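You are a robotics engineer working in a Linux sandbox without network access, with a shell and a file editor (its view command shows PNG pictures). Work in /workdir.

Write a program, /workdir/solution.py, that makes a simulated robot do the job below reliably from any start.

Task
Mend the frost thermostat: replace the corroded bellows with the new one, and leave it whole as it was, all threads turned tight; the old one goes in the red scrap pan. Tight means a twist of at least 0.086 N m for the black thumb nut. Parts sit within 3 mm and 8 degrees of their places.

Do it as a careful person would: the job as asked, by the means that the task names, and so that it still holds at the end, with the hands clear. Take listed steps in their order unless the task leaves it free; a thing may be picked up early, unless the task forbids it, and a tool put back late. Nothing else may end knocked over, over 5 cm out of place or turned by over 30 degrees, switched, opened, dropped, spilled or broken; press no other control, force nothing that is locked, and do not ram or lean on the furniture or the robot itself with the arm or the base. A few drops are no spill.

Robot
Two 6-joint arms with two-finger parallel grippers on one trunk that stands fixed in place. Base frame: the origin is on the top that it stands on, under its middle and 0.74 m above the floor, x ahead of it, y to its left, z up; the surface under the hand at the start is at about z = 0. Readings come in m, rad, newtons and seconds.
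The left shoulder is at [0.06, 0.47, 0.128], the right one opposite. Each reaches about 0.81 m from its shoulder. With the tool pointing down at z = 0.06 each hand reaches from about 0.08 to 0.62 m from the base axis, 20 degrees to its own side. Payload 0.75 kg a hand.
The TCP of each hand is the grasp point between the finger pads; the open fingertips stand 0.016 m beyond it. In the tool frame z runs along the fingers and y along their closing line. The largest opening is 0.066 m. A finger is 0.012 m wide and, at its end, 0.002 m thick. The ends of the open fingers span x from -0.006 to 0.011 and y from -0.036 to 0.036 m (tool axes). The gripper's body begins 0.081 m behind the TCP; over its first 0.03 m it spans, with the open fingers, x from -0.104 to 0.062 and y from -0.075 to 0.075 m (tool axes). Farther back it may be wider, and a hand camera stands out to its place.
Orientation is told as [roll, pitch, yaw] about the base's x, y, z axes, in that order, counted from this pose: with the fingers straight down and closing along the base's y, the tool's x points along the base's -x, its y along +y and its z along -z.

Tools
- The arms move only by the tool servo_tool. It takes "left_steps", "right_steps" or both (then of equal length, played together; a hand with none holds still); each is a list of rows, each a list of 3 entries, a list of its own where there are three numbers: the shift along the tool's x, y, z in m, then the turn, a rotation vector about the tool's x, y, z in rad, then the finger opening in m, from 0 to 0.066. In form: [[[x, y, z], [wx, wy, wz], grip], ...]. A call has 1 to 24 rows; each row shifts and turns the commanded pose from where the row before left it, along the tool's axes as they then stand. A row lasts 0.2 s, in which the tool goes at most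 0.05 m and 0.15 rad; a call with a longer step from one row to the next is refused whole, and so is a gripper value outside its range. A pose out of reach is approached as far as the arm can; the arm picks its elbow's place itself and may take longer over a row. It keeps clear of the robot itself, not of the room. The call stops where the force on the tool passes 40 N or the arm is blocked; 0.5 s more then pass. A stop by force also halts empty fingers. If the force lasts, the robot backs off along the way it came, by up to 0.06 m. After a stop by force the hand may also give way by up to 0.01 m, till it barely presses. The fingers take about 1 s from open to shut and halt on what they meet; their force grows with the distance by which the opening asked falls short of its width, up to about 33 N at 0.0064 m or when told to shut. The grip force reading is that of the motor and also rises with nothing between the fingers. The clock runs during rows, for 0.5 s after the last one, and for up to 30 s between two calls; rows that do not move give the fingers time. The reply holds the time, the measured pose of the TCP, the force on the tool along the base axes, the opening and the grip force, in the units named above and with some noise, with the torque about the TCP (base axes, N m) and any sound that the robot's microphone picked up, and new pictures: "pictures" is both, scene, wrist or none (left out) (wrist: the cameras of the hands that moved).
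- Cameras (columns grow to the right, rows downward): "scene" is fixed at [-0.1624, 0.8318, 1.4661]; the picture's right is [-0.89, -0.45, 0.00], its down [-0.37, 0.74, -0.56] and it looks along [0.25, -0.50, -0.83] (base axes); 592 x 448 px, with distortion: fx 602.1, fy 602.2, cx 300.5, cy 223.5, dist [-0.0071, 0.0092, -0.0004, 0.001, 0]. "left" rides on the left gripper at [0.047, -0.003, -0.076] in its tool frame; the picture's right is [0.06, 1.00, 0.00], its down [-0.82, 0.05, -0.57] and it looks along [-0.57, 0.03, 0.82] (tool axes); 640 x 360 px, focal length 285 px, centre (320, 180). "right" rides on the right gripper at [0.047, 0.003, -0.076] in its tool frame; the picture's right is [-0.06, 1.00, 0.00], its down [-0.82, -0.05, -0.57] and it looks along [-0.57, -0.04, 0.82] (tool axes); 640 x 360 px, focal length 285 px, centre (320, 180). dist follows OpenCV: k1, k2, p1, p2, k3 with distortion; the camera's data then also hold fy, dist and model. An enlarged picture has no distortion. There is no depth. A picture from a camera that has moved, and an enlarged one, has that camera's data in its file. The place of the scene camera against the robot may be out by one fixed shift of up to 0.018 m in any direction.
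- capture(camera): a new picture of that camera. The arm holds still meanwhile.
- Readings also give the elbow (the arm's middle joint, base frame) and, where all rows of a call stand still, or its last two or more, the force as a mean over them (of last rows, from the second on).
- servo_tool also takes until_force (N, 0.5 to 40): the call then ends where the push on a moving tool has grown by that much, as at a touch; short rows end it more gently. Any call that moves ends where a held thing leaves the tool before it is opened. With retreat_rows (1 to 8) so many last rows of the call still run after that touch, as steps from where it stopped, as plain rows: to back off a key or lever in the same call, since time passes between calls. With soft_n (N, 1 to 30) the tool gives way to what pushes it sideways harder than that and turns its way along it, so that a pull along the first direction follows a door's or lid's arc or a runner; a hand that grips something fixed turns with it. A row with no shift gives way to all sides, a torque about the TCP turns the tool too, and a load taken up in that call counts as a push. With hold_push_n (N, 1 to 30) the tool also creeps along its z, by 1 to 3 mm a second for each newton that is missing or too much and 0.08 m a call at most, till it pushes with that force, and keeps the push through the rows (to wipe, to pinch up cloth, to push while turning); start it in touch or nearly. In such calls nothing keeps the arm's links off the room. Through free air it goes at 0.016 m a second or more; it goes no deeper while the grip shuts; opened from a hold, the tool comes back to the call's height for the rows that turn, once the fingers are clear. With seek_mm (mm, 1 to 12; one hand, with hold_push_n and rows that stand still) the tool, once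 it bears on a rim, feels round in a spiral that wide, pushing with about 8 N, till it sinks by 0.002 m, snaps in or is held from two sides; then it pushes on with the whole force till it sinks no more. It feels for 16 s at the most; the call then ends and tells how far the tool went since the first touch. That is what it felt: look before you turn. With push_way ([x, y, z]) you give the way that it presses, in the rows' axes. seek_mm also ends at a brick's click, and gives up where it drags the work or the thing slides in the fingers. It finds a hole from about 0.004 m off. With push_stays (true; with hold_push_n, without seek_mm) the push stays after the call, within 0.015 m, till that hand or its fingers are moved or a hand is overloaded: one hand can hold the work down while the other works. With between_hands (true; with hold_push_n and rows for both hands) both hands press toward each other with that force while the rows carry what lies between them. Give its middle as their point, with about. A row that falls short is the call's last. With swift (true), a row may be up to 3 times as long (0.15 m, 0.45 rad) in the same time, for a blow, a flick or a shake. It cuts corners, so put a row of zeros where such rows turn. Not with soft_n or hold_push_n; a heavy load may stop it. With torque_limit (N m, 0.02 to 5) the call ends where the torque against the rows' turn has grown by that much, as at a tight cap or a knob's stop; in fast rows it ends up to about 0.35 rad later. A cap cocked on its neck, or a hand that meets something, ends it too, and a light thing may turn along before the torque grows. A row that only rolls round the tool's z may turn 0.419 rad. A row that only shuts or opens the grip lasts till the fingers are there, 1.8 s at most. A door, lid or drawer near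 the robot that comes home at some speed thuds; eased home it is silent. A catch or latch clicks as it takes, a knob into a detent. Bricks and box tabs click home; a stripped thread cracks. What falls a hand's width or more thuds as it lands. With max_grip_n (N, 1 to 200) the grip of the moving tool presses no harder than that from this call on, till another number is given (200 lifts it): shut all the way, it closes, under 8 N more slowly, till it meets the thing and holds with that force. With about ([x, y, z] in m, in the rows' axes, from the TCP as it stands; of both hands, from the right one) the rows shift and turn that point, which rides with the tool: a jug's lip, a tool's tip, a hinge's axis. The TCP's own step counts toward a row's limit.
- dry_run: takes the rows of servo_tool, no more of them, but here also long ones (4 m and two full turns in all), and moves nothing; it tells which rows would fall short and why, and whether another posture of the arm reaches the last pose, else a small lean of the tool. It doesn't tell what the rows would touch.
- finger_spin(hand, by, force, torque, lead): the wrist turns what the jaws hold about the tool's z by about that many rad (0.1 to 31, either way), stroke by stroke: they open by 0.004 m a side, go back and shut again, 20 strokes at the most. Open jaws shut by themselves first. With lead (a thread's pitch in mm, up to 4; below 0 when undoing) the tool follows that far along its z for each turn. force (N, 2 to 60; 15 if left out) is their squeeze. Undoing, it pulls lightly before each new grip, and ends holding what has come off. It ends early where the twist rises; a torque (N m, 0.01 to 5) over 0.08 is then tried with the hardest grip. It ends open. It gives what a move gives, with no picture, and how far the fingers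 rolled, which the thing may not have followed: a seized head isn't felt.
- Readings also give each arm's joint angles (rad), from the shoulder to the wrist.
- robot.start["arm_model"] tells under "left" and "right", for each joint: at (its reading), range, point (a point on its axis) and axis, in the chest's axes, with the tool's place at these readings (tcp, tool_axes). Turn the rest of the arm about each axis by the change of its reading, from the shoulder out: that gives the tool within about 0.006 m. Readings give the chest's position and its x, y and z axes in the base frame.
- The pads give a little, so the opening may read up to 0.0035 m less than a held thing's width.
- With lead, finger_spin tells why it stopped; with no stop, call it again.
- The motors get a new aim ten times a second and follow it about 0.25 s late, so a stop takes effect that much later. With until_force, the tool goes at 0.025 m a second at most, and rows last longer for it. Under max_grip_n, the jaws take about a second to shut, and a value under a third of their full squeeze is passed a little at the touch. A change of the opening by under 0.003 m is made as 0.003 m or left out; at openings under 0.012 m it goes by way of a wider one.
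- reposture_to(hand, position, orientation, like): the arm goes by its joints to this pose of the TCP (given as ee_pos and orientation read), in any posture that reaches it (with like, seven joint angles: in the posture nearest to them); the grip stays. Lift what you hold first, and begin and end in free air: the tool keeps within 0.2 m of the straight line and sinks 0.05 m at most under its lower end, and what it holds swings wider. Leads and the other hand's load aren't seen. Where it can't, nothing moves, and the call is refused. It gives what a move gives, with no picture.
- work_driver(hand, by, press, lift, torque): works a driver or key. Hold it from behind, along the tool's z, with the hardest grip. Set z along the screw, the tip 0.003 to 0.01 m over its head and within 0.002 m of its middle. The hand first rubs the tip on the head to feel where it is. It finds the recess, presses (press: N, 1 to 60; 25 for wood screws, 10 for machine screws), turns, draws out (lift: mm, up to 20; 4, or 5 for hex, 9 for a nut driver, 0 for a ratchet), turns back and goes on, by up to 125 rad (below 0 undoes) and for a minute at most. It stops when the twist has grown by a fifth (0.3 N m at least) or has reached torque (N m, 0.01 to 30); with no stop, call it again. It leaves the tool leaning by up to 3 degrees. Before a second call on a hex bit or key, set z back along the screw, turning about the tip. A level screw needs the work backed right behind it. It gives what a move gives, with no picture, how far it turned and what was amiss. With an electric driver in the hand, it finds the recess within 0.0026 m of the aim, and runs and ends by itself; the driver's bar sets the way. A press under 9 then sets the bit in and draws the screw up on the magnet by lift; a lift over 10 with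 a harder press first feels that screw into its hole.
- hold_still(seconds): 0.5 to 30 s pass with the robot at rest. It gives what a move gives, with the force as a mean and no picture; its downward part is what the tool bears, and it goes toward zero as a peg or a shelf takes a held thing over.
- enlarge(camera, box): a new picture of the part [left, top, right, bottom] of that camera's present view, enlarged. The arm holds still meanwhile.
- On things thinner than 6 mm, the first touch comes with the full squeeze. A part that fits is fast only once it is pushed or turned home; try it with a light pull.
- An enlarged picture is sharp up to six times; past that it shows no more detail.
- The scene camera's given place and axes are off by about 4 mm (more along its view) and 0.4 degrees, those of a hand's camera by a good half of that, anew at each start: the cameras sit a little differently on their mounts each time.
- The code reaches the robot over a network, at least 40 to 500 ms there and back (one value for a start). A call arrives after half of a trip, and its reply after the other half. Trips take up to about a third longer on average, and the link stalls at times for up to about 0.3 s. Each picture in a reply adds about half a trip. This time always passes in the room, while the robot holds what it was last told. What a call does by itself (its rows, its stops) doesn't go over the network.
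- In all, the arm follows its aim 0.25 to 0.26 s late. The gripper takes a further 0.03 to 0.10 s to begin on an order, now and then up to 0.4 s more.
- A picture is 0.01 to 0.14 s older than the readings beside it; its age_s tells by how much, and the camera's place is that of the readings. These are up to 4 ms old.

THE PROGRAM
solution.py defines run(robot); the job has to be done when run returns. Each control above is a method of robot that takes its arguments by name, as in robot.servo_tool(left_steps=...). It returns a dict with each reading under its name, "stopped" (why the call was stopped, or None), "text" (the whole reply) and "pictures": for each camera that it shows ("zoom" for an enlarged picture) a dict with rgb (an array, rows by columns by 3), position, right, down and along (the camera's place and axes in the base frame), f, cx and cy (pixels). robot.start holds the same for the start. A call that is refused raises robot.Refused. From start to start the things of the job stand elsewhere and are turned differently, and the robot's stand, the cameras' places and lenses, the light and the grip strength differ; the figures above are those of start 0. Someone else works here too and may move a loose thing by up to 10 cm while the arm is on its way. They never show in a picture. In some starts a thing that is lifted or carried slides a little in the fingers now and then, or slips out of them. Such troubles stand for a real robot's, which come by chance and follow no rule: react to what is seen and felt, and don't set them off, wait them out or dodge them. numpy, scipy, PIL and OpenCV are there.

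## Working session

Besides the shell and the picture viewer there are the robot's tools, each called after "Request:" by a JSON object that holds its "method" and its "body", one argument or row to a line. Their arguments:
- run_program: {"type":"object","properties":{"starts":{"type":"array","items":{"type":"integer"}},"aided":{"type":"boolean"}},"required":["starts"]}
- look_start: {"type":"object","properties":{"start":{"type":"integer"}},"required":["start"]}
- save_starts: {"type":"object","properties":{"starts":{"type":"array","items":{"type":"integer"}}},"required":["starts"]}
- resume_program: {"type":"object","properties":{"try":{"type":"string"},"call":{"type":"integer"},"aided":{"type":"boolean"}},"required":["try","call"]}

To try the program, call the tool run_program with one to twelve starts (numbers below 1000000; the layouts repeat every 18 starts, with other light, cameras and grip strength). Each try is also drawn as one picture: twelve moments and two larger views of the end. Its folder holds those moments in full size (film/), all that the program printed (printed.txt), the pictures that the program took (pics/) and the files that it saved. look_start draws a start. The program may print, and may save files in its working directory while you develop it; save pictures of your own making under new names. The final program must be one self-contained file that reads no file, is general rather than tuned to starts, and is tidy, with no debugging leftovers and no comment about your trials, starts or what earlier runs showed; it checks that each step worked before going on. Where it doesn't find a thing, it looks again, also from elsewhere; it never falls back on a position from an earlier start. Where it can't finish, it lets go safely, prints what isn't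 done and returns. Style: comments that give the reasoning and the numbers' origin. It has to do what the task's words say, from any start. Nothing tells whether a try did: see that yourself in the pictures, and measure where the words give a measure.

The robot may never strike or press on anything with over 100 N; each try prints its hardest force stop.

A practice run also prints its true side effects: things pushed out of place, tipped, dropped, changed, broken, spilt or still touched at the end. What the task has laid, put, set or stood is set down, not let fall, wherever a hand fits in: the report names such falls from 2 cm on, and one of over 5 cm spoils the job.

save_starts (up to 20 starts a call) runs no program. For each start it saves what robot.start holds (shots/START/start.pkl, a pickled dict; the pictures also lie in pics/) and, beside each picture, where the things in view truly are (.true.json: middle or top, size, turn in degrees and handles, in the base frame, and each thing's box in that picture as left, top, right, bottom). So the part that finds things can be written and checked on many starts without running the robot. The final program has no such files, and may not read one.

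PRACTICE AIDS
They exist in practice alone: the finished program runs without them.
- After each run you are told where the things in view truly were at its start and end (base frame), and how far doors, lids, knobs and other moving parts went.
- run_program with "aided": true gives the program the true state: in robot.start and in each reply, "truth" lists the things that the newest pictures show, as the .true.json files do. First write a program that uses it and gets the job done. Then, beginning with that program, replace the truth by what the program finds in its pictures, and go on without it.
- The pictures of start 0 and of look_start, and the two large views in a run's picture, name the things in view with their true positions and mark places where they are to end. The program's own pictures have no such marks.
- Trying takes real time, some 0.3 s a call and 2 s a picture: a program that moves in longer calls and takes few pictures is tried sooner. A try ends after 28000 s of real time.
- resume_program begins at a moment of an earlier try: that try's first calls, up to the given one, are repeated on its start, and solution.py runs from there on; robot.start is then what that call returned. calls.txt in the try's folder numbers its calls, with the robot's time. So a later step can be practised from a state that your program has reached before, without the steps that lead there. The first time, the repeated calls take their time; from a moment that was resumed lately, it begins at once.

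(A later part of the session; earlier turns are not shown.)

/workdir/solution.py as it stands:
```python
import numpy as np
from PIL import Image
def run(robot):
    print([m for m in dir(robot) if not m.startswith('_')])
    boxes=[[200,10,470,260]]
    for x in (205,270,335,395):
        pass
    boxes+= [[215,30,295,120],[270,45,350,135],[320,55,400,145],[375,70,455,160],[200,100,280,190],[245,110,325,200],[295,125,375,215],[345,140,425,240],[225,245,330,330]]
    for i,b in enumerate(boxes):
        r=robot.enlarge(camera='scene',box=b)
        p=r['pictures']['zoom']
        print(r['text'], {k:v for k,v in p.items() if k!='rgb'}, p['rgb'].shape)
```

Request:
{"method": "run_program", "body": {
  "starts": [16],
  "aided": true
}}

```text
start 16: the program ran to its end; ended at 3 s after 10 calls; force stops 0; side effects: none; picture: runs/003_start16/film.png
truly, at the start (base frame, m): thermostat wall plate middle [0.289, -0.1, 0.025], turned -85.0 degrees; new bellows middle [0.422, 0.217, 0.015], turned -54.0 degrees; vented cover middle [0.289, -0.1, 0.034], turned -85.0 degrees; temperature knob middle [0.289, -0.108, 0.067], turned -85.0 degrees; red scrap pan top [0.29, -0.32, 0.004], turned -90.0 degrees; scrap pan middle [0.29, -0.32, 0.015], turned -90.0 degrees; spares tray middle [0.422, 0.217, 0.012], turned -54.0 degrees; leaflet middle [0.589, -0.123, 0.133], turned -109.0 degrees
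truly, at the end (base frame, m): thermostat wall plate middle [0.289, -0.1, 0.025], turned -85.0 degrees; new bellows middle [0.422, 0.217, 0.015], turned -54.0 degrees; vented cover middle [0.289, -0.1, 0.034], turned -85.0 degrees; temperature knob middle [0.289, -0.108, 0.067], turned -85.0 degrees; red scrap pan top [0.29, -0.32, 0.004], turned -90.0 degrees; scrap pan middle [0.29, -0.32, 0.015], turned -90.0 degrees; spares tray middle [0.422, 0.217, 0.012], turned -54.0 degrees; leaflet middle [0.589, -0.123, 0.133], turned -109.0 degrees
 'along': array([ 0.6499,  0.1146, -0.7513]), 'f': 3008.3, 'cx': 523.6, 'cy': 967.3, 'age_s': 0.102} (450, 592, 3)
5.01 times; it has an f, cx and cy of its own {'position': array([-0.2505, -0.2362,  0.8282]), 'right': array([ 0.1737, -0.9848,  0.    ]), 'down': array([-0.7399, -0.1305, -0.6599]), 'along': array([ 0.6499,  0.1146, -0.7513]), 'f': 3013.8, 'cx': 248.6, 'cy': 893.4, 'age_s': 0.116} (450, 592, 3)
5.01 times; it has an f, cx and cy of its own {'position': array([-0.2505, -0.2362,  0.8282]), 'right': array([ 0.1737, -0.9848,  0.    ]), 'down': array([-0.7399, -0.1305, -0.6599]), 'along': array([ 0.6499,  0.1146, -0.7513]), 'f': 3013.8, 'cx': -1.7, 'cy': 843.2, 'age_s': 0.099} (450, 592, 3)
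5.00 times; it has an f, cx and cy of its own {'position': array([-0.2505, -0.2362,  0.8282]), 'right': array([ 0.1737, -0.9848,  0.    ]), 'down': array([-0.7399, -0.1305, -0.6599]), 'along': array([ 0.6499,  0.1146, -0.7513]), 'f': 3011.1, 'cx': -276.4, 'cy': 767.7, 'age_s': 0.126} (450, 592, 3)
5.01 times; it has an f, cx and cy of its own {'position': array([-0.2505, -0.2362,  0.8282]), 'right': array([ 0.1737, -0.9848,  0.    ]), 'down': array([-0.7399, -0.1305, -0.6599]), 'along': array([ 0.6499,  0.1146, -0.7513]), 'f': 3013.8, 'cx': 599.1, 'cy': 618.2, 'age_s': 0.109} (450, 592, 3)
5.01 times; it has an f, cx and cy of its own {'position': array([-0.2505, -0.2362,  0.8282]), 'right': array([ 0.1737, -0.9848,  0.    ]), 'down': array([-0.7399, -0.1305, -0.6599]), 'along': array([ 0.6499,  0.1146, -0.7513]), 'f': 3013.8, 'cx': 373.7, 'cy': 568.0, 'age_s': 0.126} (450, 592, 3)
5.01 times; it has an f, cx and cy of its own {'position': array([-0.2505, -0.2362,  0.8282]), 'right': array([ 0.1737, -0.9848,  0.    ]), 'down': array([-0.7399, -0.1305, -0.6599]), 'along': array([ 0.6499,  0.1146, -0.7513]), 'f': 3013.8, 'cx': 123.4, 'cy': 492.7, 'age_s': 0.099} (450, 592, 3)
4.50 times; it has an f, cx and cy of its own {'position': array([-0.2505, -0.2362,  0.8282]), 'right': array([ 0.1737, -0.9848,  0.    ]), 'down': array([-0.7399, -0.1305, -0.6599]), 'along': array([ 0.6499,  0.1146, -0.7513]), 'f': 2711.7, 'cx': -84.6, 'cy': 375.9, 'age_s': 0.116} (450, 592, 3)
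5.30 times; it has an f, cx and cy of its own {'position': array([-0.2505, -0.2362,  0.8282]), 'right': array([ 0.1737, -0.9848,  0.    ]), 'down': array([-0.7399, -0.1305, -0.6599]), 'along': array([ 0.6499,  0.1146, -0.7513]), 'f': 3188.6, 'cx': 418.0, 'cy': -114.2, 'age_s': 0.122} (450, 592, 3)
```

```bash
cd /workdir; ls -R runs/003_start16; cat runs/003_start16/calls.txt; head -3 runs/003_start16/printed.txt; python3 -c "
from PIL import Image
import glob
fs=sorted(glob.glob('runs/003_start16/pics/*zoom.png'))
print(fs)
W=Image.new('RGB',(592*3,450*3))
for i,f in enumerate(fs[1:]):
    W.paste(Image.open(f),((i%3)*592,(i//3)*450))
W.save('/tmp/m0.png')
"
```

```text
runs/003_start16:
calls.txt
film
film.png
pics
printed.txt
solution.py

runs/003_start16/film:
00_0s.png
01_0s.png
02_0s.png
03_0s.png
04_0s.png
05_0s.png
06_3s.png
07_3s.png
08_3s.png
09_3s.png
10_3s.png
11_3s.png

runs/003_start16/pics:
000_left.json
000_left.png
000_right.json
000_right.png
000_scene.json
000_scene.png
001_zoom.json
001_zoom.png
002_zoom.json
002_zoom.png
003_zoom.json
003_zoom.png
004_zoom.json
004_zoom.png
005_zoom.json
005_zoom.png
006_zoom.json
006_zoom.png
007_zoom.json
007_zoom.png
008_zoom.json
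008_zoom.png
009_zoom.json
009_zoom.png
010_zoom.json
010_zoom.png
1 0.1 s enlarge
2 0.4 s enlarge
3 0.6 s enlarge
4 0.9 s enlarge
5 1.1 s enlarge
6 1.4 s enlarge
7 1.6 s enlarge
8 1.9 s enlarge
9 2.1 s enlarge
10 2.4 s enlarge
['Refused', 'start']
1.80 times; it has an f, cx and cy of its own {'position': array([-0.2505, -0.2362,  0.8282]), 'right': array([ 0.1737, -0.9848,  0.    ]), 'down': array([-0.7399, -0.1305, -0.6599]), 'along': array([ 0.6499,  0.1146, -0.7513]), 'f': 1084.2, 'cx': 234.0, 'cy': 384.6, 'age_s': 0.119} (450, 592, 3)
5.00 times; it has an f, cx and cy of its own {'position': array([-0.2505, -0.2362,  0.8282]), 'right': array([ 0.1737, -0.9848,  0.    ]), 'down': array([-0.7399, -0.1305, -0.6599]), 'along': array([ 0.6499,  0.1146, -0.7513]), 'f': 3008.3, 'cx': 523.6, 'cy': 967.3, 'age_s': 0.102} (450, 592, 3)
['runs/003_start16/pics/001_zoom.png', 'runs/003_start16/pics/002_zoom.png', 'runs/003_start16/pics/003_zoom.png', 'runs/003_start16/pics/004_zoom.png', 'runs/003_start16/pics/005_zoom.png', 'runs/003_start16/pics/006_zoom.png', 'runs/003_start16/pics/007_zoom.png', 'runs/003_start16/pics/008_zoom.png', 'runs/003_start16/pics/009_zoom.png', 'runs/003_start16/pics/010_zoom.png']
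```

View /tmp/m0.png

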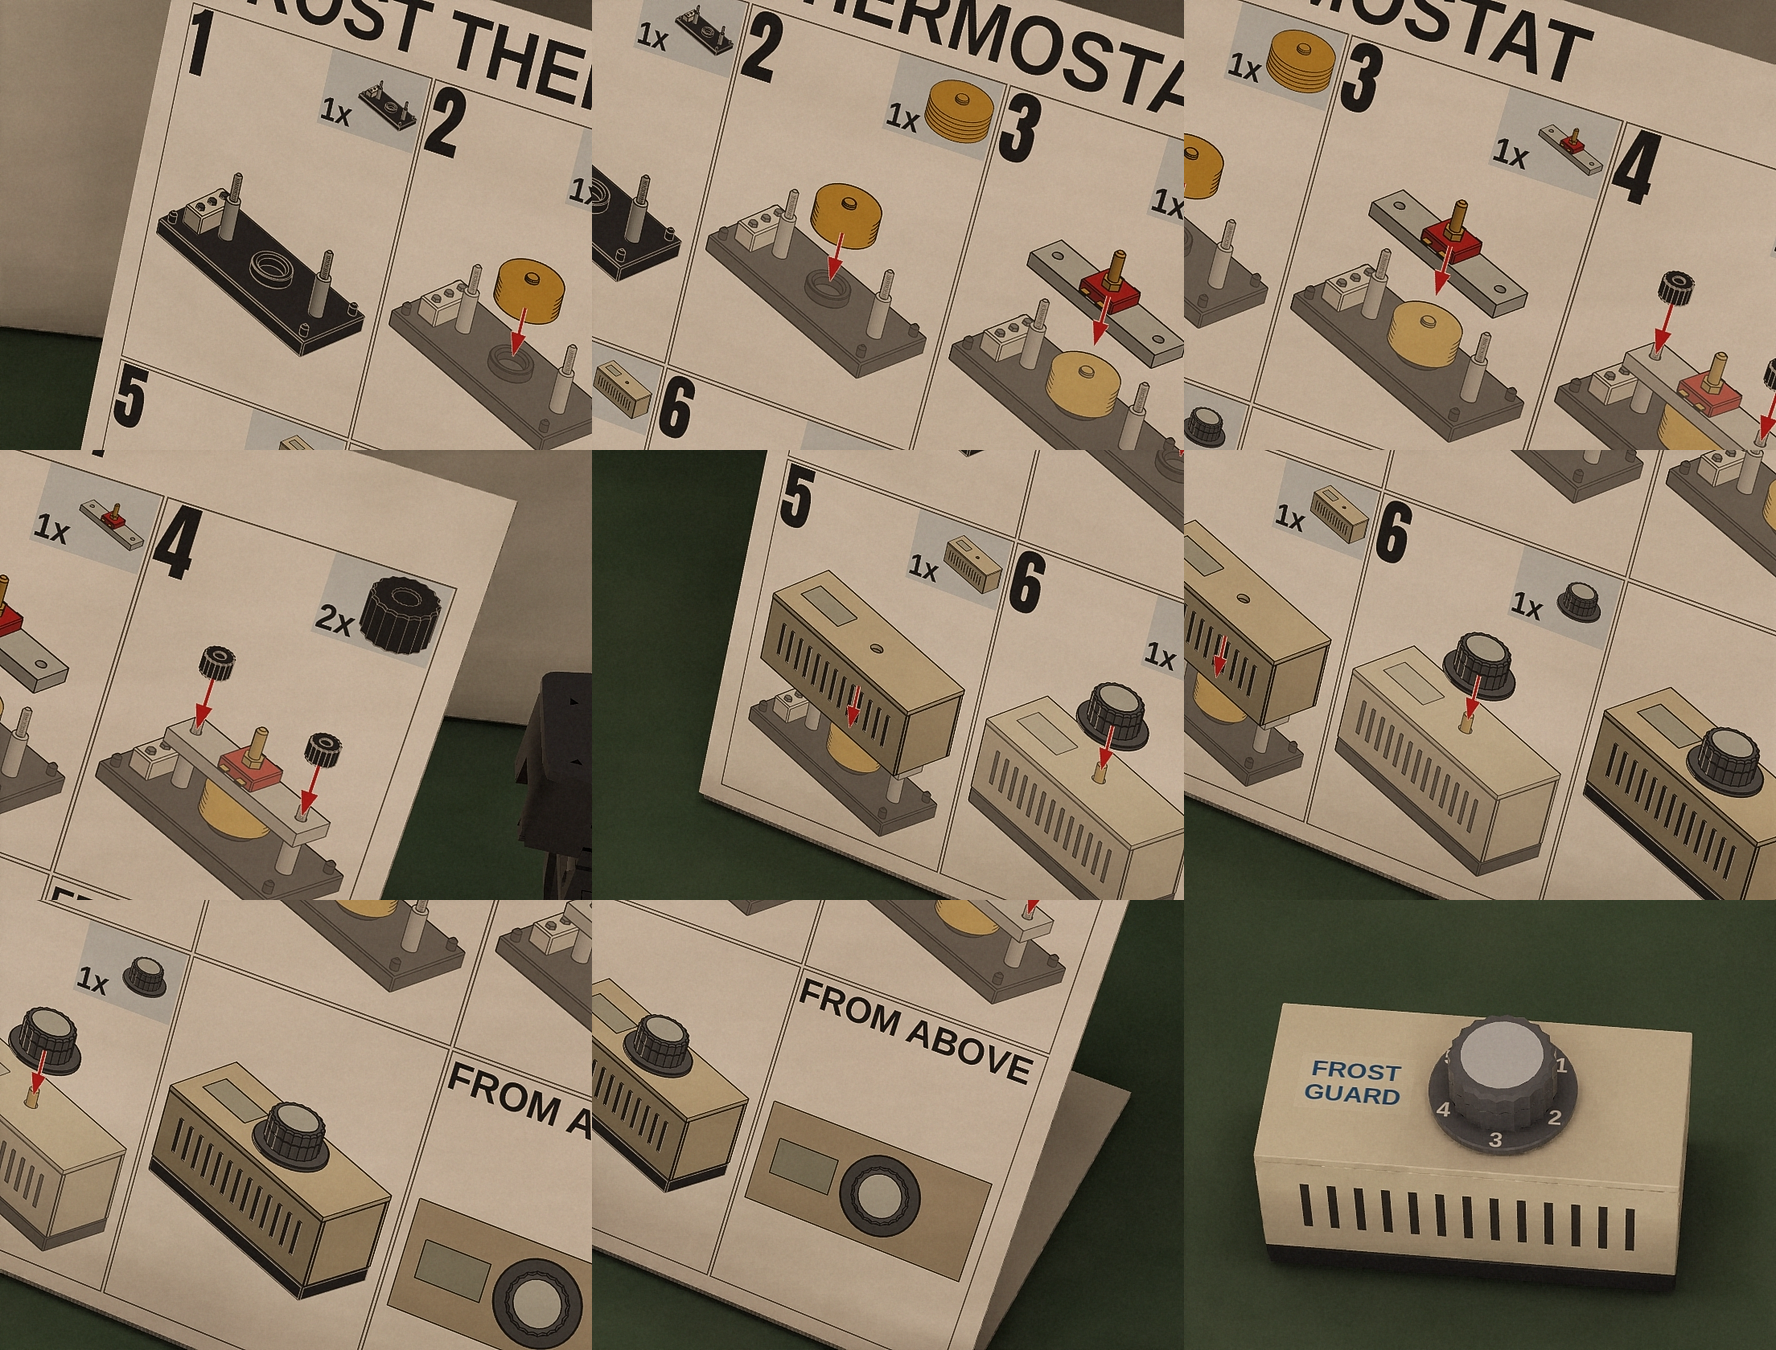

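```bash
mkdir -p /workdir/dev; cd /workdir
cat > dev/x0.py <<'E'
import numpy as np, pickle, os, time
from scipy.spatial.transform import Rotation as Rot
R0=np.diag([-1.,1,-1])
def RPY(o): return Rot.from_euler('xyz',o).as_matrix()@R0
def down(yaw): return RPY([0,0,yaw])
class Arm:
    def __init__(s,robot,name,r=None):
        s.robot=robot; s.name=name; s.take(r or robot.start); s.cp=s.p.copy(); s.cR=s.R.copy(); s.g=0.066
    def take(s,r):
        n=s.name; s.r=r
        s.p=np.array(r[n+'_ee_pos']); s.R=RPY(r[n+'_orientation']); s.F=np.array(r[n+'_contact_force']); s.w=r[n+'_gripper_width']; s.q=np.array(r[n+'_joint angles'])
    def rows(s,p,R,g,step=0.03,astep=0.14,n=None):
        dr=Rot.from_matrix(s.cR.T@R).as_rotvec()
        n=n or max(1,int(np.ceil(max(np.linalg.norm(p-s.cp)/step,np.linalg.norm(dr)/astep))))
        out=[];d=(p-s.cp)/n;Rc=s.cR
        for i in range(n):
            out.append([(Rc.T@d).tolist(),(dr/n).tolist(),g]); Rc=Rc@Rot.from_rotvec(dr/n).as_matrix()
        return out
    def go(s,p=None,R=None,g=None,step=0.03,n=None,wait=0,**kw):
        p=s.cp if p is None else np.array(p,float); R=s.cR if R is None else R; g=s.g if g is None else g
        rows=s.rows(p,R,g,step,n=n)+[[[0,0,0],[0,0,0],g]]*wait
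        for i in range(0,len(rows),24):
            r=s.robot.servo_tool(**{s.name+'_steps':rows[i:i+24]},**kw)
        s.cp=p;s.cR=R;s.g=g; s.take(r); return r
    def show(s,tag=''):
        print(tag,s.name,'t',s.r['t'],'cmd',np.round(s.cp*1000,1),'err',np.round((s.p-s.cp)*1000,1),'rot',np.round(np.degrees(Rot.from_matrix(s.R@s.cR.T).as_rotvec()),2),'F',s.F,'T',s.r[s.name+'_torque'],'w',s.w,s.r[s.name+'_grip_force'],s.r['stopped'])
LOG=[]
def keep(tag,r):
    LOG.append((tag,r)); pickle.dump(LOG,open('log.pkl','wb'))
def truth(r): return {t['name']:t for t in r['truth']}
E
cat > dev/e1.py <<'E'
def run(robot):
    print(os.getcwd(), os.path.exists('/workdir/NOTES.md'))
    print(robot.start['truth'] if not isinstance(robot.start['truth'],dict) else robot.start['truth'].keys())
    a=Arm(robot,'right'); a.show()
    for i in range(3):
        r=a.go(); a.show('zero')
    print(r['text'])
    yaw=np.radians(-85+180)
    c=np.array([0.289,-0.1,0])
    r=a.go(c+[0,0,0.17],down(yaw),pictures='both'); a.show(); keep('a',r)
    print(r['text'])
    r=a.go(c+[0,0,0.12],pictures='wrist'); a.show(); keep('b',r)
    for d in [[1,0,0]]*6+[[-1,0,0]]*8+[[0,1,0]]*6+[[0,-1,0]]*8+[[0,0,1]]*8+[[0,0,-1]]*8:
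        a.go(a.cp+np.array(d)*0.001); a.show(str(d))
    r=robot.hold_still(seconds=3); a.take(r); a.show('still')
    r=a.go(c+[0,0,0.12],down(yaw-np.pi/2),pictures='wrist'); a.show(); keep('c',r)
    r=a.go(c+[0,0,0.17],down(yaw-np.pi/2),pictures='wrist'); a.show(); keep('d',r)
    r=a.go(c+[0,0,0.12],down(yaw-np.pi),pictures='wrist'); a.show(); keep('e',r)
    r=a.go(g=0.03,pictures='wrist'); a.show(); keep('f',r)
    r=a.go(g=0.0,pictures='both'); a.show(); keep('g',r)
E
cat dev/x0.py dev/e1.py > solution.py
```

```text
(no output)
```

Request:
{"method": "run_program", "body": {
  "starts": [16],
  "aided": true
}}

```text
start 16: the program ran to its end; ended at 60 s after 55 calls; force stops 0; side effects: none; picture: runs/004_start16/film.png
truly, at the start (base frame, m): thermostat wall plate middle [0.289, -0.1, 0.025], turned -85.0 degrees; new bellows middle [0.422, 0.217, 0.015], turned -54.0 degrees; vented cover middle [0.289, -0.1, 0.034], turned -85.0 degrees; temperature knob middle [0.289, -0.108, 0.067], turned -85.0 degrees; red scrap pan top [0.29, -0.32, 0.004], turned -90.0 degrees; scrap pan middle [0.29, -0.32, 0.015], turned -90.0 degrees; spares tray middle [0.422, 0.217, 0.012], turned -54.0 degrees; leaflet middle [0.589, -0.123, 0.133], turned -109.0 degrees
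truly, at the end (base frame, m): thermostat wall plate middle [0.289, -0.1, 0.025], turned -85.0 degrees; new bellows middle [0.422, 0.217, 0.015], turned -54.0 degrees; vented cover middle [0.289, -0.1, 0.034], turned -85.0 degrees; temperature knob middle [0.289, -0.108, 0.067], turned -85.0 degrees; red scrap pan top [0.29, -0.32, 0.004], turned -90.0 degrees; scrap pan middle [0.29, -0.32, 0.015], turned -90.0 degrees; leaflet middle [0.589, -0.123, 0.133], turned -109.0 degrees; spares tray middle [0.422, 0.217, 0.012], turned -54.0 degrees
None
[0, 0, 1] right t 37.1 cmd [ 287. -102.  126.] err [ -0.3  -0.8 -10.5] rot [-1.64  0.37 -0.01] F [-1.9 -1.1 -5.2] T [0.3, -0.19, -0.04] w 0.066 0.1 None
[0, 0, 1] right t 38.0 cmd [ 287. -102.  127.] err [ -0.4  -0.9 -10.4] rot [-1.76  0.42 -0.01] F [-3.7 -4.3 -5.7] T [0.23, -0.15, -0.02] w 0.066 0.0 None
[0, 0, 1] right t 38.9 cmd [ 287. -102.  128.] err [ -0.3  -0.8 -11.1] rot [-1.76  0.36 -0.01] F [-2.5 -3.6 -5.9] T [0.26, -0.14, -0.01] w 0.066 0.0 None
[0, 0, -1] right t 39.7 cmd [ 287. -102.  127.] err [  0.   -0.5 -10. ] rot [-1.64  0.37 -0.01] F [-1.5 -2.8 -4.4] T [0.17, -0.09, -0.04] w 0.066 0.1 None
[0, 0, -1] right t 40.6 cmd [ 287. -102.  126.] err [ 0.4 -0.7 -8.8] rot [-1.64  0.37 -0.01] F [ 1.2  4.1 -0.1] T [-0.23, 0.16, -0.01] w 0.066 0.0 None
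[0, 0, -1] right t 41.5 cmd [ 287. -102.  125.] err [ 0.7 -0.4 -7.8] rot [-1.52  0.27 -0.01] F [ 2.3  4.3 -0.5] T [-0.25, 0.17, -0.02] w 0.066 0.1 None
[0, 0, -1] right t 42.3 cmd [ 287. -102.  124.] err [ 0.8 -0.4 -6.7] rot [-1.52  0.27 -0.01] F [3.6 6.1 1.2] T [-0.24, 0.2, -0.09] w 0.066 0.0 None
[0, 0, -1] right t 43.2 cmd [ 287. -102.  123.] err [ 1.3  0.4 -5.6] rot [-1.22  0.12 -0.01] F [4.  8.2 2.8] T [-0.25, 0.17, -0.03] w 0.066 0.1 None
[0, 0, -1] right t 44.1 cmd [ 287. -102.  122.] err [ 1.3  0.3 -4.8] rot [-1.22  0.12 -0.01] F [6.7 9.  3. ] T [-0.27, 0.17, -0.03] w 0.066 0.0 None
[0, 0, -1] right t 45.0 cmd [ 287. -102.  121.] err [ 1.3  0.3 -4.6] rot [-1.22  0.12 -0.01] F [5.2 7.1 3.4] T [-0.25, 0.21, 0.04] w 0.066 0.1 None
[0, 0, -1] right t 45.9 cmd [ 287. -102.  120.] err [ 1.3  0.4 -3.7] rot [-1.21  0.01 -0.  ] F [3.8 6.  2.9] T [-0.25, 0.16, -0.02] w 0.066 0.0 None
still right t 49.5 cmd [ 287. -102.  120.] err [ 1.2  0.  -4.1] rot [-1.22  0.12 -0.01] F [2.7 3.7 2. ] T [-0.1, 0.07, -0.02] w 0.066 0.0 None
 right t 52.6 cmd [ 289. -100.  120.] err [-0.6 -2.  -4.9] rot [-0.98  0.02  0.5 ] F [-5.2 -7.5 -3.3] T [0.29, -0.12, -0.03] w 0.066 0.0 None
 right t 53.8 cmd [ 289. -100.  170.] err [  0.4  -0.4 -16. ] rot [-2.37  0.82  0.23] F [ 0.2 -1.  -7. ] T [0.24, -0.07, 0.01] w 0.066 0.1 None
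 right t 56.9 cmd [ 289. -100.  120.] err [0.6 0.6 0.5] rot [-0.36 -0.44  0.38] F [0.6 0.3 1.5] T [0.01, 0.04, 0.01] w 0.066 0.1 None
 right t 58.3 cmd [ 289. -100.  120.] err [0.6 0.4 0.2] rot [-0.42 -0.44  0.03] F [2.3 2.9 4.1] T [-0.16, 0.14, -0.01] w 0.03 0.0 None
 right t 59.6 cmd [ 289. -100.  120.] err [0.8 0.1 0. ] rot [-0.49 -0.33  0.03] F [2.1 3.9 3.6] T [-0.2, 0.16, -0.01] w 0.0 26.0 None
```

```bash
cd /workdir; ls runs/004_start16 runs/004_start16/pics; cut -c1-200 runs/004_start16/printed.txt | head -85
cat > dev/mont.py <<'E'
import sys
from PIL import Image, ImageDraw
# usage: mont.py out cols [scale] files...
out=sys.argv[1]; cols=int(sys.argv[2]); sc=float(sys.argv[3]); fs=sys.argv[4:]
ims=[Image.open(f).convert('RGB') for f in fs]
ims=[i.resize((int(i.width*sc),int(i.height*sc)),Image.LANCZOS) for i in ims]
w=max(i.width for i in ims);h=max(i.height for i in ims)
W=Image.new('RGB',(w*cols,h*((len(ims)+cols-1)//cols)))
for k,i in enumerate(ims):
    ImageDraw.Draw(i).text((3,3),fs[k].split('/')[-1],fill=(255,255,0))
    W.paste(i,((k%cols)*w,(k//cols)*h))
W.save(out)
E
python3 dev/mont.py /tmp/m0.png 2 1 $(ls runs/004_start16/pics/*right.png | tail -n +2)
```

```text
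runs/004_start16:
calls.txt
film
film.png
log.pkl
pics
printed.txt
solution.py

runs/004_start16/pics:
000_left.json
000_left.png
000_right.json
000_right.png
000_scene.json
000_scene.png
004_right.json
004_right.png
004_scene.json
004_scene.png
005_right.json
005_right.png
059_right.json
059_right.png
060_right.json
060_right.png
061_right.json
061_right.png
063_right.json
063_right.png
064_right.json
064_right.png
064_scene.json
064_scene.png
/workdir/runs/004_start16 True
[{'name': 'thermostat wall plate', 'centre': [0.289, -0.1, 0.025], 'size': [0.124, 0.056, 0.049], 'yaw': -85.0, 'tilt': 0, 'foot_top_z': [0.0, 0.049]}, {'name': 'new bellows', 'centre': [0.422, 0.217,
 right t 0.0 cmd [ 351.7 -399.5  246.3] err [0. 0. 0.] rot [0. 0. 0.] F [-0.2 -0.1  0. ] T [0.02, 0.02, 0.0] w 0.066 0.1 None
zero right t 0.8 cmd [ 351.7 -399.5  246.3] err [0. 0. 0.] rot [0. 0. 0.] F [ 0.  -0.3  0.7] T [0.05, 0.07, 0.02] w 0.066 0.0 None
zero right t 1.7 cmd [ 351.7 -399.5  246.3] err [0. 0. 0.] rot [0. 0. 0.] F [1.5 0.3 1. ] T [0.09, 0.08, 0.0] w 0.066 0.1 None
zero right t 2.6 cmd [ 351.7 -399.5  246.3] err [0. 0. 0.] rot [0. 0. 0.] F [0.7 0.4 0.2] T [0.04, 0.09, 0.0] w 0.066 0.0 None
t: 2.6
left_ee_pos: [0.3964, 0.4709, 0.2417]
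left_orientation: [0.002, 0.009, -0.001]
left_contact_force: [1.3, 0.6, 1.9]
left_mean force: [1.17, 0.01, 1.66]
left_torque: [-0.06, 0.16, -0.06]
left_gripper_width: 0.066
left_grip_force: 0.2
left_joint angles: [-0.002, -0.07, 0.0, 1.609, -0.002, 1.613, -0.003]
left_elbow: [0.098, 0.47, 0.431]
right_ee_pos: [0.3517, -0.3995, 0.2463]
right_orientation: [-0.003, 0.009, 0.002]
right_contact_force: [0.7, 0.4, 0.2]
right_mean force: [0.76, 0.14, 0.75]
right_torque: [0.04, 0.09, 0.0]
right_gripper_width: 0.066
right_grip_force: 0.0
right_joint angles: [0.239, -0.188, 0.0, 1.719, -0.002, 1.621, 0.236]
right_elbow: [0.0619, -0.4691, 0.4341]
right joints allow a turn about the tool's z of: [2.793, -3.142]
chest position: [-0.0001, -0.0, 0.128]
chest axes: [[1.0, 0.0, 0.0], [0.0, 1.0, 0.0], [0.0, 0.0, 1.0]]
 right t 5.7 cmd [ 289. -100.  170.] err [ 1.1 -1.6 -1.8] rot [-0.55 -0.28 -0.52] F [ -7.5 -11.9  -5. ] T [0.27, -0.13, -0.04] w 0.066 0.0 None
t: 5.7
left_ee_pos: [0.3964, 0.4709, 0.2415]
left_orientation: [0.002, 0.009, -0.001]
left_contact_force: [0.4, -0.2, 1.7]
left_torque: [-0.09, 0.12, -0.04]
left_gripper_width: 0.066
left_grip_force: 0.1
left_joint angles: [-0.002, -0.07, 0.0, 1.609, -0.002, 1.613, -0.003]
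left_elbow: [0.098, 0.47, 0.431]
right_ee_pos: [0.2901, -0.1016, 0.1682]
right_orientation: [-0.004, 0.01, 1.649]
right_contact_force: [-7.5, -11.9, -5.0]
right_torque: [0.27, -0.13, -0.04]
right_gripper_width: 0.066
right_grip_force: 0.0
right_joint angles: [1.016, 0.271, 0.0, 1.412, -0.009, 1.468, -0.634]
right_elbow: [0.1319, -0.353, 0.401]
right joints allow a turn about the tool's z of: [3.665, -2.269]
chest position: [-0.0001, -0.0, 0.128]
chest axes: [[1.0, 0.0, 0.0], [0.0, 1.0, 0.0], [0.0, 0.0, 1.0]]
 right t 6.9 cmd [ 289. -100.  120.] err [2.1 1.2 4.1] rot [-0.13 -0.53 -0.12] F [1.9 1.9 4.8] T [-0.22, 0.19, -0.03] w 0.066 0.0 None
[1, 0, 0] right t 8.0 cmd [ 290. -100.  120.] err [0.7 0.9 2.9] rot [-0.25 -0.42 -0.12] F [ 0.9 -0.2  5.7] T [-0.2, 0.21, -0.03] w 0.066 0.0 None
[1, 0, 0] right t 8.9 cmd [ 291. -100.  120.] err [-0.2  0.9  2. ] rot [-0.37 -0.43 -0.12] F [-2.7 -4.7  0.9] T [0.03, 0.03, -0.04] w 0.066 0.1 None
[1, 0, 0] right t 9.8 cmd [ 292. -100.  120.] err [-0.6  0.5  1.7] rot [-0.37 -0.32 -0.  ] F [-3.1 -5.   1.1] T [0.02, 0.05, -0.05] w 0.066 0.0 None
[1, 0, 0] right t 10.6 cmd [ 293. -100.  120.] err [-0.6  0.   1.4] rot [-0.37 -0.32 -0.  ] F [-4.7 -5.2 -0.8] T [0.2, -0.05, -0.03] w 0.066 0.0 None
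[1, 0, 0] right t 11.5 cmd [ 294. -100.  120.] err [-0.6 -0.7 -0.1] rot [-0.56 -0.22 -0.  ] F [ -6.9 -12.1  -3. ] T [0.3, -0.12, -0.03] w 0.066 0.0 None
[1, 0, 0] right t 12.4 cmd [ 295. -100.  120.] err [-0.7 -1.1  0.2] rot [-0.56 -0.22  0.11] F [ -7.6 -10.3  -2.1] T [0.2, -0.08, -0.01] w 0.066 0.1 None
[-1, 0, 0] right t 13.3 cmd [ 294. -100.  120.] err [ 0.5 -1.   0.3] rot [-0.56 -0.22 -0.  ] F [-5.5 -7.9 -2.2] T [0.17, -0.06, -0.02] w 0.066 0.1 None
[-1, 0, 0] right t 14.1 cmd [ 293. -100.  120.] err [ 1.5 -0.9  0.3] rot [-0.56 -0.22 -0.  ] F [-0.8 -1.1  1.1] T [0.08, 0.01, -0.04] w 0.066 0.1 None
[-1, 0, 0] right t 15.0 cmd [ 292. -100.  120.] err [ 2.5 -1.   0.2] rot [-0.56 -0.22 -0.  ] F [-0.6 -1.   0.8] T [0.08, 0.04, -0.03] w 0.066 0.0 None
[-1, 0, 0] right t 15.9 cmd [ 291. -100.  120.] err [ 3.3 -0.9  0. ] rot [-0.56 -0.22  0.11] F [2.5 2.1 2. ] T [-0.1, 0.11, -0.03] w 0.066 0.0 None
[-1, 0, 0] right t 16.8 cmd [ 290. -100.  120.] err [ 3.3 -0.3 -0.2] rot [-0.56 -0.22  0.11] F [2.1 3.2 3.9] T [-0.13, 0.13, 0.01] w 0.066 0.0 None
[-1, 0, 0] right t 17.6 cmd [ 289. -100.  120.] err [ 2.6  0.3 -0.9] rot [-0.67 -0.17  0.11] F [3.9 5.6 5.2] T [-0.23, 0.18, 0.0] w 0.066 0.1 None
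[-1, 0, 0] right t 18.5 cmd [ 288. -100.  120.] err [ 2.6  0.  -1.3] rot [-0.79 -0.18  0.11] F [4.3 6.2 3.9] T [-0.22, 0.15, 0.03] w 0.066 0.0 None
[-1, 0, 0] right t 19.4 cmd [ 287. -100.  120.] err [ 2.9 -0.5 -2.2] rot [-0.91 -0.08  0.11] F [5.  7.  3.1] T [-0.21, 0.18, 0.04] w 0.066 0.0 None
[0, 1, 0] right t 20.3 cmd [287. -99. 120.] err [ 2.3 -1.6 -2.7] rot [-1.04  0.02  0.11] F [2.  3.  0.9] T [-0.16, 0.15, 0.01] w 0.066 0.0 None
[0, 1, 0] right t 21.1 cmd [287. -98. 120.] err [ 1.6 -1.9 -2.9] rot [-1.04  0.02  0.11] F [ 0.4 -0.7  0.2] T [-0.04, 0.07, -0.02] w 0.066 0.0 None
[0, 1, 0] right t 22.0 cmd [287. -97. 120.] err [ 1.4 -2.7 -2.9] rot [-1.04  0.02  0.11] F [-1.2 -2.7 -1.5] T [-0.03, 0.04, 0.01] w 0.066 0.1 None
[0, 1, 0] right t 22.9 cmd [287. -96. 120.] err [ 0.7 -3.  -2.7] rot [-1.03 -0.09  0.11] F [-2.3 -5.4 -0.1] T [-0.07, 0.12, 0.02] w 0.066 0.0 None
[0, 1, 0] right t 23.7 cmd [287. -95. 120.] err [ 0.  -3.9 -2.8] rot [-0.91 -0.08  0.11] F [-3.4 -6.6 -0.2] T [-0.04, 0.09, 0.0] w 0.066 0.1 None
[0, 1, 0] right t 24.6 cmd [287. -94. 120.] err [ 1.  -3.2 -1.3] rot [-0.67 -0.23  0.11] F [ -7.4 -11.8  -3.3] T [0.25, -0.06, 0.03] w 0.066 0.1 None
[0, -1, 0] right t 25.5 cmd [287. -95. 120.] err [ 1.1 -1.9 -1.2] rot [-0.67 -0.23  0.11] F [-2.5 -4.7 -1.5] T [0.15, -0.05, 0.01] w 0.066 0.1 None
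[0, -1, 0] right t 26.4 cmd [287. -96. 120.] err [ 1.1 -0.9 -1.2] rot [-0.67 -0.23  0.11] F [-0.1  0.   1.4] T [0.09, -0.03, 0.0] w 0.066 0.1 None
[0, -1, 0] right t 27.2 cmd [287. -97. 120.] err [ 1.1  0.  -1.3] rot [-0.67 -0.23  0.11] F [0.9 1.  0.6] T [0.14, -0.07, -0.01] w 0.066 0.1 None
[0, -1, 0] right t 28.1 cmd [287. -98. 120.] err [ 0.9  0.5 -2. ] rot [-0.79 -0.18 -0.  ] F [3.9 7.4 3.7] T [-0.13, 0.14, -0.02] w 0.066 0.1 None
[0, -1, 0] right t 29.2 cmd [287. -99. 120.] err [ 0.9  0.4 -2.8] rot [-0.91 -0.08 -0.  ] F [3.8 7.6 3.7] T [-0.21, 0.19, -0.05] w 0.066 0.1 None
[0, -1, 0] right t 30.1 cmd [ 287. -100.  120.] err [ 0.5  0.  -4.3] rot [-1.09  0.02 -0.  ] F [4.2 8.7 3.6] T [-0.25, 0.17, -0.02] w 0.066 0.1 None
[0, -1, 0] right t 31.0 cmd [ 287. -101.  120.] err [ 0.4  0.9 -4.5] rot [-1.09  0.02 -0.  ] F [4.1 6.8 1.6] T [-0.08, 0.09, -0.05] w 0.066 0.2 None
[0, -1, 0] right t 31.9 cmd [ 287. -102.  120.] err [ 0.4  1.1 -5.4] rot [-1.33  0.06 -0.01] F [6.1 8.9 2. ] T [-0.19, 0.15, -0.04] w 0.066 0.1 None
[0, 0, 1] right t 32.7 cmd [ 287. -102.  121.] err [ 0.3  1.  -6.5] rot [-1.33  0.06 -0.01] F [3.8 7.  0.6] T [0.07, 0.02, -0.03] w 0.066 0.1 None
[0, 0, 1] right t 33.6 cmd [ 287. -102.  122.] err [ 0.3  0.8 -7.5] rot [-1.33  0.06 -0.01] F [4.8 6.2 0.4] T [0.04, 0.0, -0.04] w 0.066 0.1 None
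[0, 0, 1] right t 34.5 cmd [ 287. -102.  123.] err [ 0.2  0.6 -8.4] rot [-1.34  0.17 -0.01] F [-0.8 -0.9 -2.4] T [0.26, -0.17, -0.04] w 0.066 0.0 None
[0, 0, 1] right t 35.4 cmd [ 287. -102.  124.] err [ 0.1 -0.1 -9. ] rot [-1.4   0.28 -0.01] F [-1.1 -0.4 -4.1] T [0.27, -0.14, -0.01] w 0.066 0.1 None
[0, 0, 1] right t 36.2 cmd [ 287. -102.  125.] err [-0.4 -0.9 -9.8] rot [-1.76  0.36 -0.01] F [-1.5 -1.4 -5.1] T [0.28, -0.15, -0.03] w 0.066 0.0 None
[0, 0, 1] right t 37.1 cmd [ 287. -102.  126.] err [ -0.3  -0.8 -10.5] rot [-1.64  0.37 -0.01] F [-1.9 -1.1 -5.2] T [0.3, -0.19, -0.04] w 0.066 0.1 None
[0, 0, 1] right t 38.0 cmd [ 287. -102.  127.] err [ -0.4  -0.9 -10.4] rot [-1.76  0.42 -0.01] F [-3.7 -4.3 -5.7] T [0.23, -0.15, -0.02] w 0.066 0.0 None
```

View /tmp/m0.png

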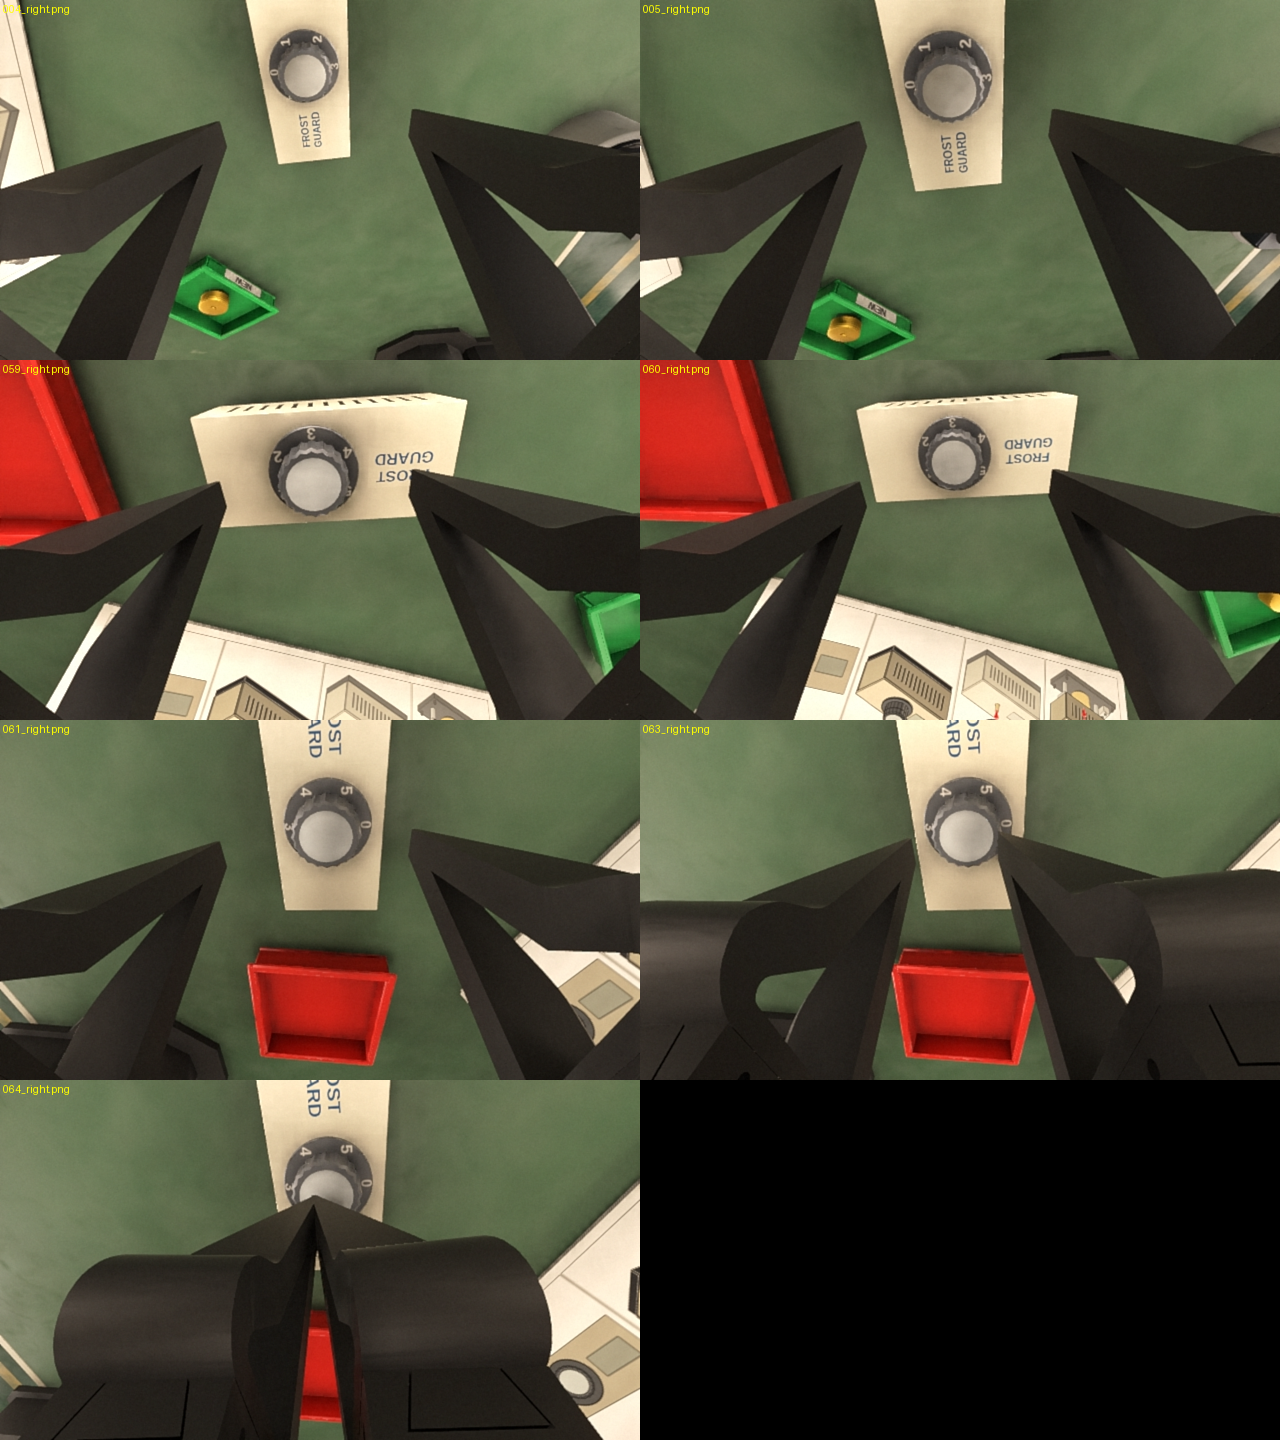

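```bash
cd /workdir
python3 -c "
import pickle,numpy as np,sys
sys.path.insert(0,'dev')
from x0 import *
np.set_printoptions(precision=4,suppress=True,linewidth=200)
from PIL import Image
W=Image.new('RGB',(6*300,6*170))
for i in range(18):
    s=pickle.load(open(f'shots/{i}/start.pkl','rb'))
    for k,h in enumerate(['left','right']):
        p=s['pictures'][h];R=RPY(s[h+'_orientation']);t=np.array(s[h+'_ee_pos'])
        if i<7: print(i,h,R.T@(p['position']-t),R.T@p['right'],R.T@p['along'],p['f'],p['cx'],p['cy'],p['rgb'].shape, 'dist' in p)
        j=2*i+k
        W.paste(Image.fromarray(p['rgb'][70:240,170:470]),((j%6)*300,(j//6)*170))
W.save('/tmp/m0.png')
print({pickle.load(open(f'shots/{i}/start.pkl','rb'))['pictures']['left']['f'] for i in range(18)})
"

```

```text
0 left [ 0.0464 -0.0017 -0.0755] [ 0.0619  0.998  -0.0003] [-0.5717  0.0356  0.8197] 285.3 320.0 180.0 (360, 640, 3) False
0 right [ 0.0474  0.0036 -0.076 ] [-0.0597  0.9983 -0.0005] [-0.5724 -0.0339  0.8193] 285.3 320.0 180.0 (360, 640, 3) False
1 left [ 0.0467 -0.0035 -0.0756] [0.0599 0.9982 0.0009] [-0.5745  0.0337  0.8179] 285.3 320.0 180.0 (360, 640, 3) False
1 right [ 0.0466  0.0026 -0.0758] [-0.0598  0.9983  0.0002] [-0.5737 -0.0345  0.8184] 285.3 320.0 180.0 (360, 640, 3) False
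2 left [ 0.0464 -0.0036 -0.0758] [0.0596 0.9982 0.0016] [-0.5719  0.0328  0.8197] 285.3 320.0 180.0 (360, 640, 3) False
2 right [ 0.0467  0.0024 -0.076 ] [-0.0595  0.9982  0.0017] [-0.5731 -0.0355  0.8189] 285.3 320.0 180.0 (360, 640, 3) False
3 left [ 0.0467 -0.0015 -0.0756] [0.0597 0.9983 0.0019] [-0.5746  0.0329  0.8178] 285.3 320.0 180.0 (360, 640, 3) False
3 right [ 0.0474  0.004  -0.0761] [-0.0592  0.9982  0.0012] [-0.574 -0.035  0.818] 285.3 320.0 180.0 (360, 640, 3) False
4 left [ 0.0479 -0.0036 -0.076 ] [ 0.0614  0.9981 -0.0002] [-0.5735  0.0355  0.8183] 285.3 320.0 180.0 (360, 640, 3) False
4 right [ 0.0474  0.002  -0.0758] [-0.0599  0.9982 -0.    ] [-0.5747 -0.0344  0.8176] 285.3 320.0 180.0 (360, 640, 3) False
5 left [ 0.0482 -0.0038 -0.0757] [0.0608 0.9982 0.    ] [-0.5751  0.0349  0.8173] 285.3 320.0 180.0 (360, 640, 3) False
5 right [ 0.0467  0.0018 -0.0761] [-0.059   0.9983 -0.0014] [-0.5742 -0.0328  0.818 ] 285.3 320.0 180.0 (360, 640, 3) False
6 left [ 0.047  -0.0033 -0.0757] [ 0.0582  0.9983 -0.0007] [-0.5743  0.034   0.8179] 285.3 320.0 180.0 (360, 640, 3) False
6 right [ 0.0464  0.0028 -0.0757] [-0.0596  0.9983 -0.0003] [-0.5745 -0.034   0.8178] 285.3 320.0 180.0 (360, 640, 3) False
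{285.3}
```

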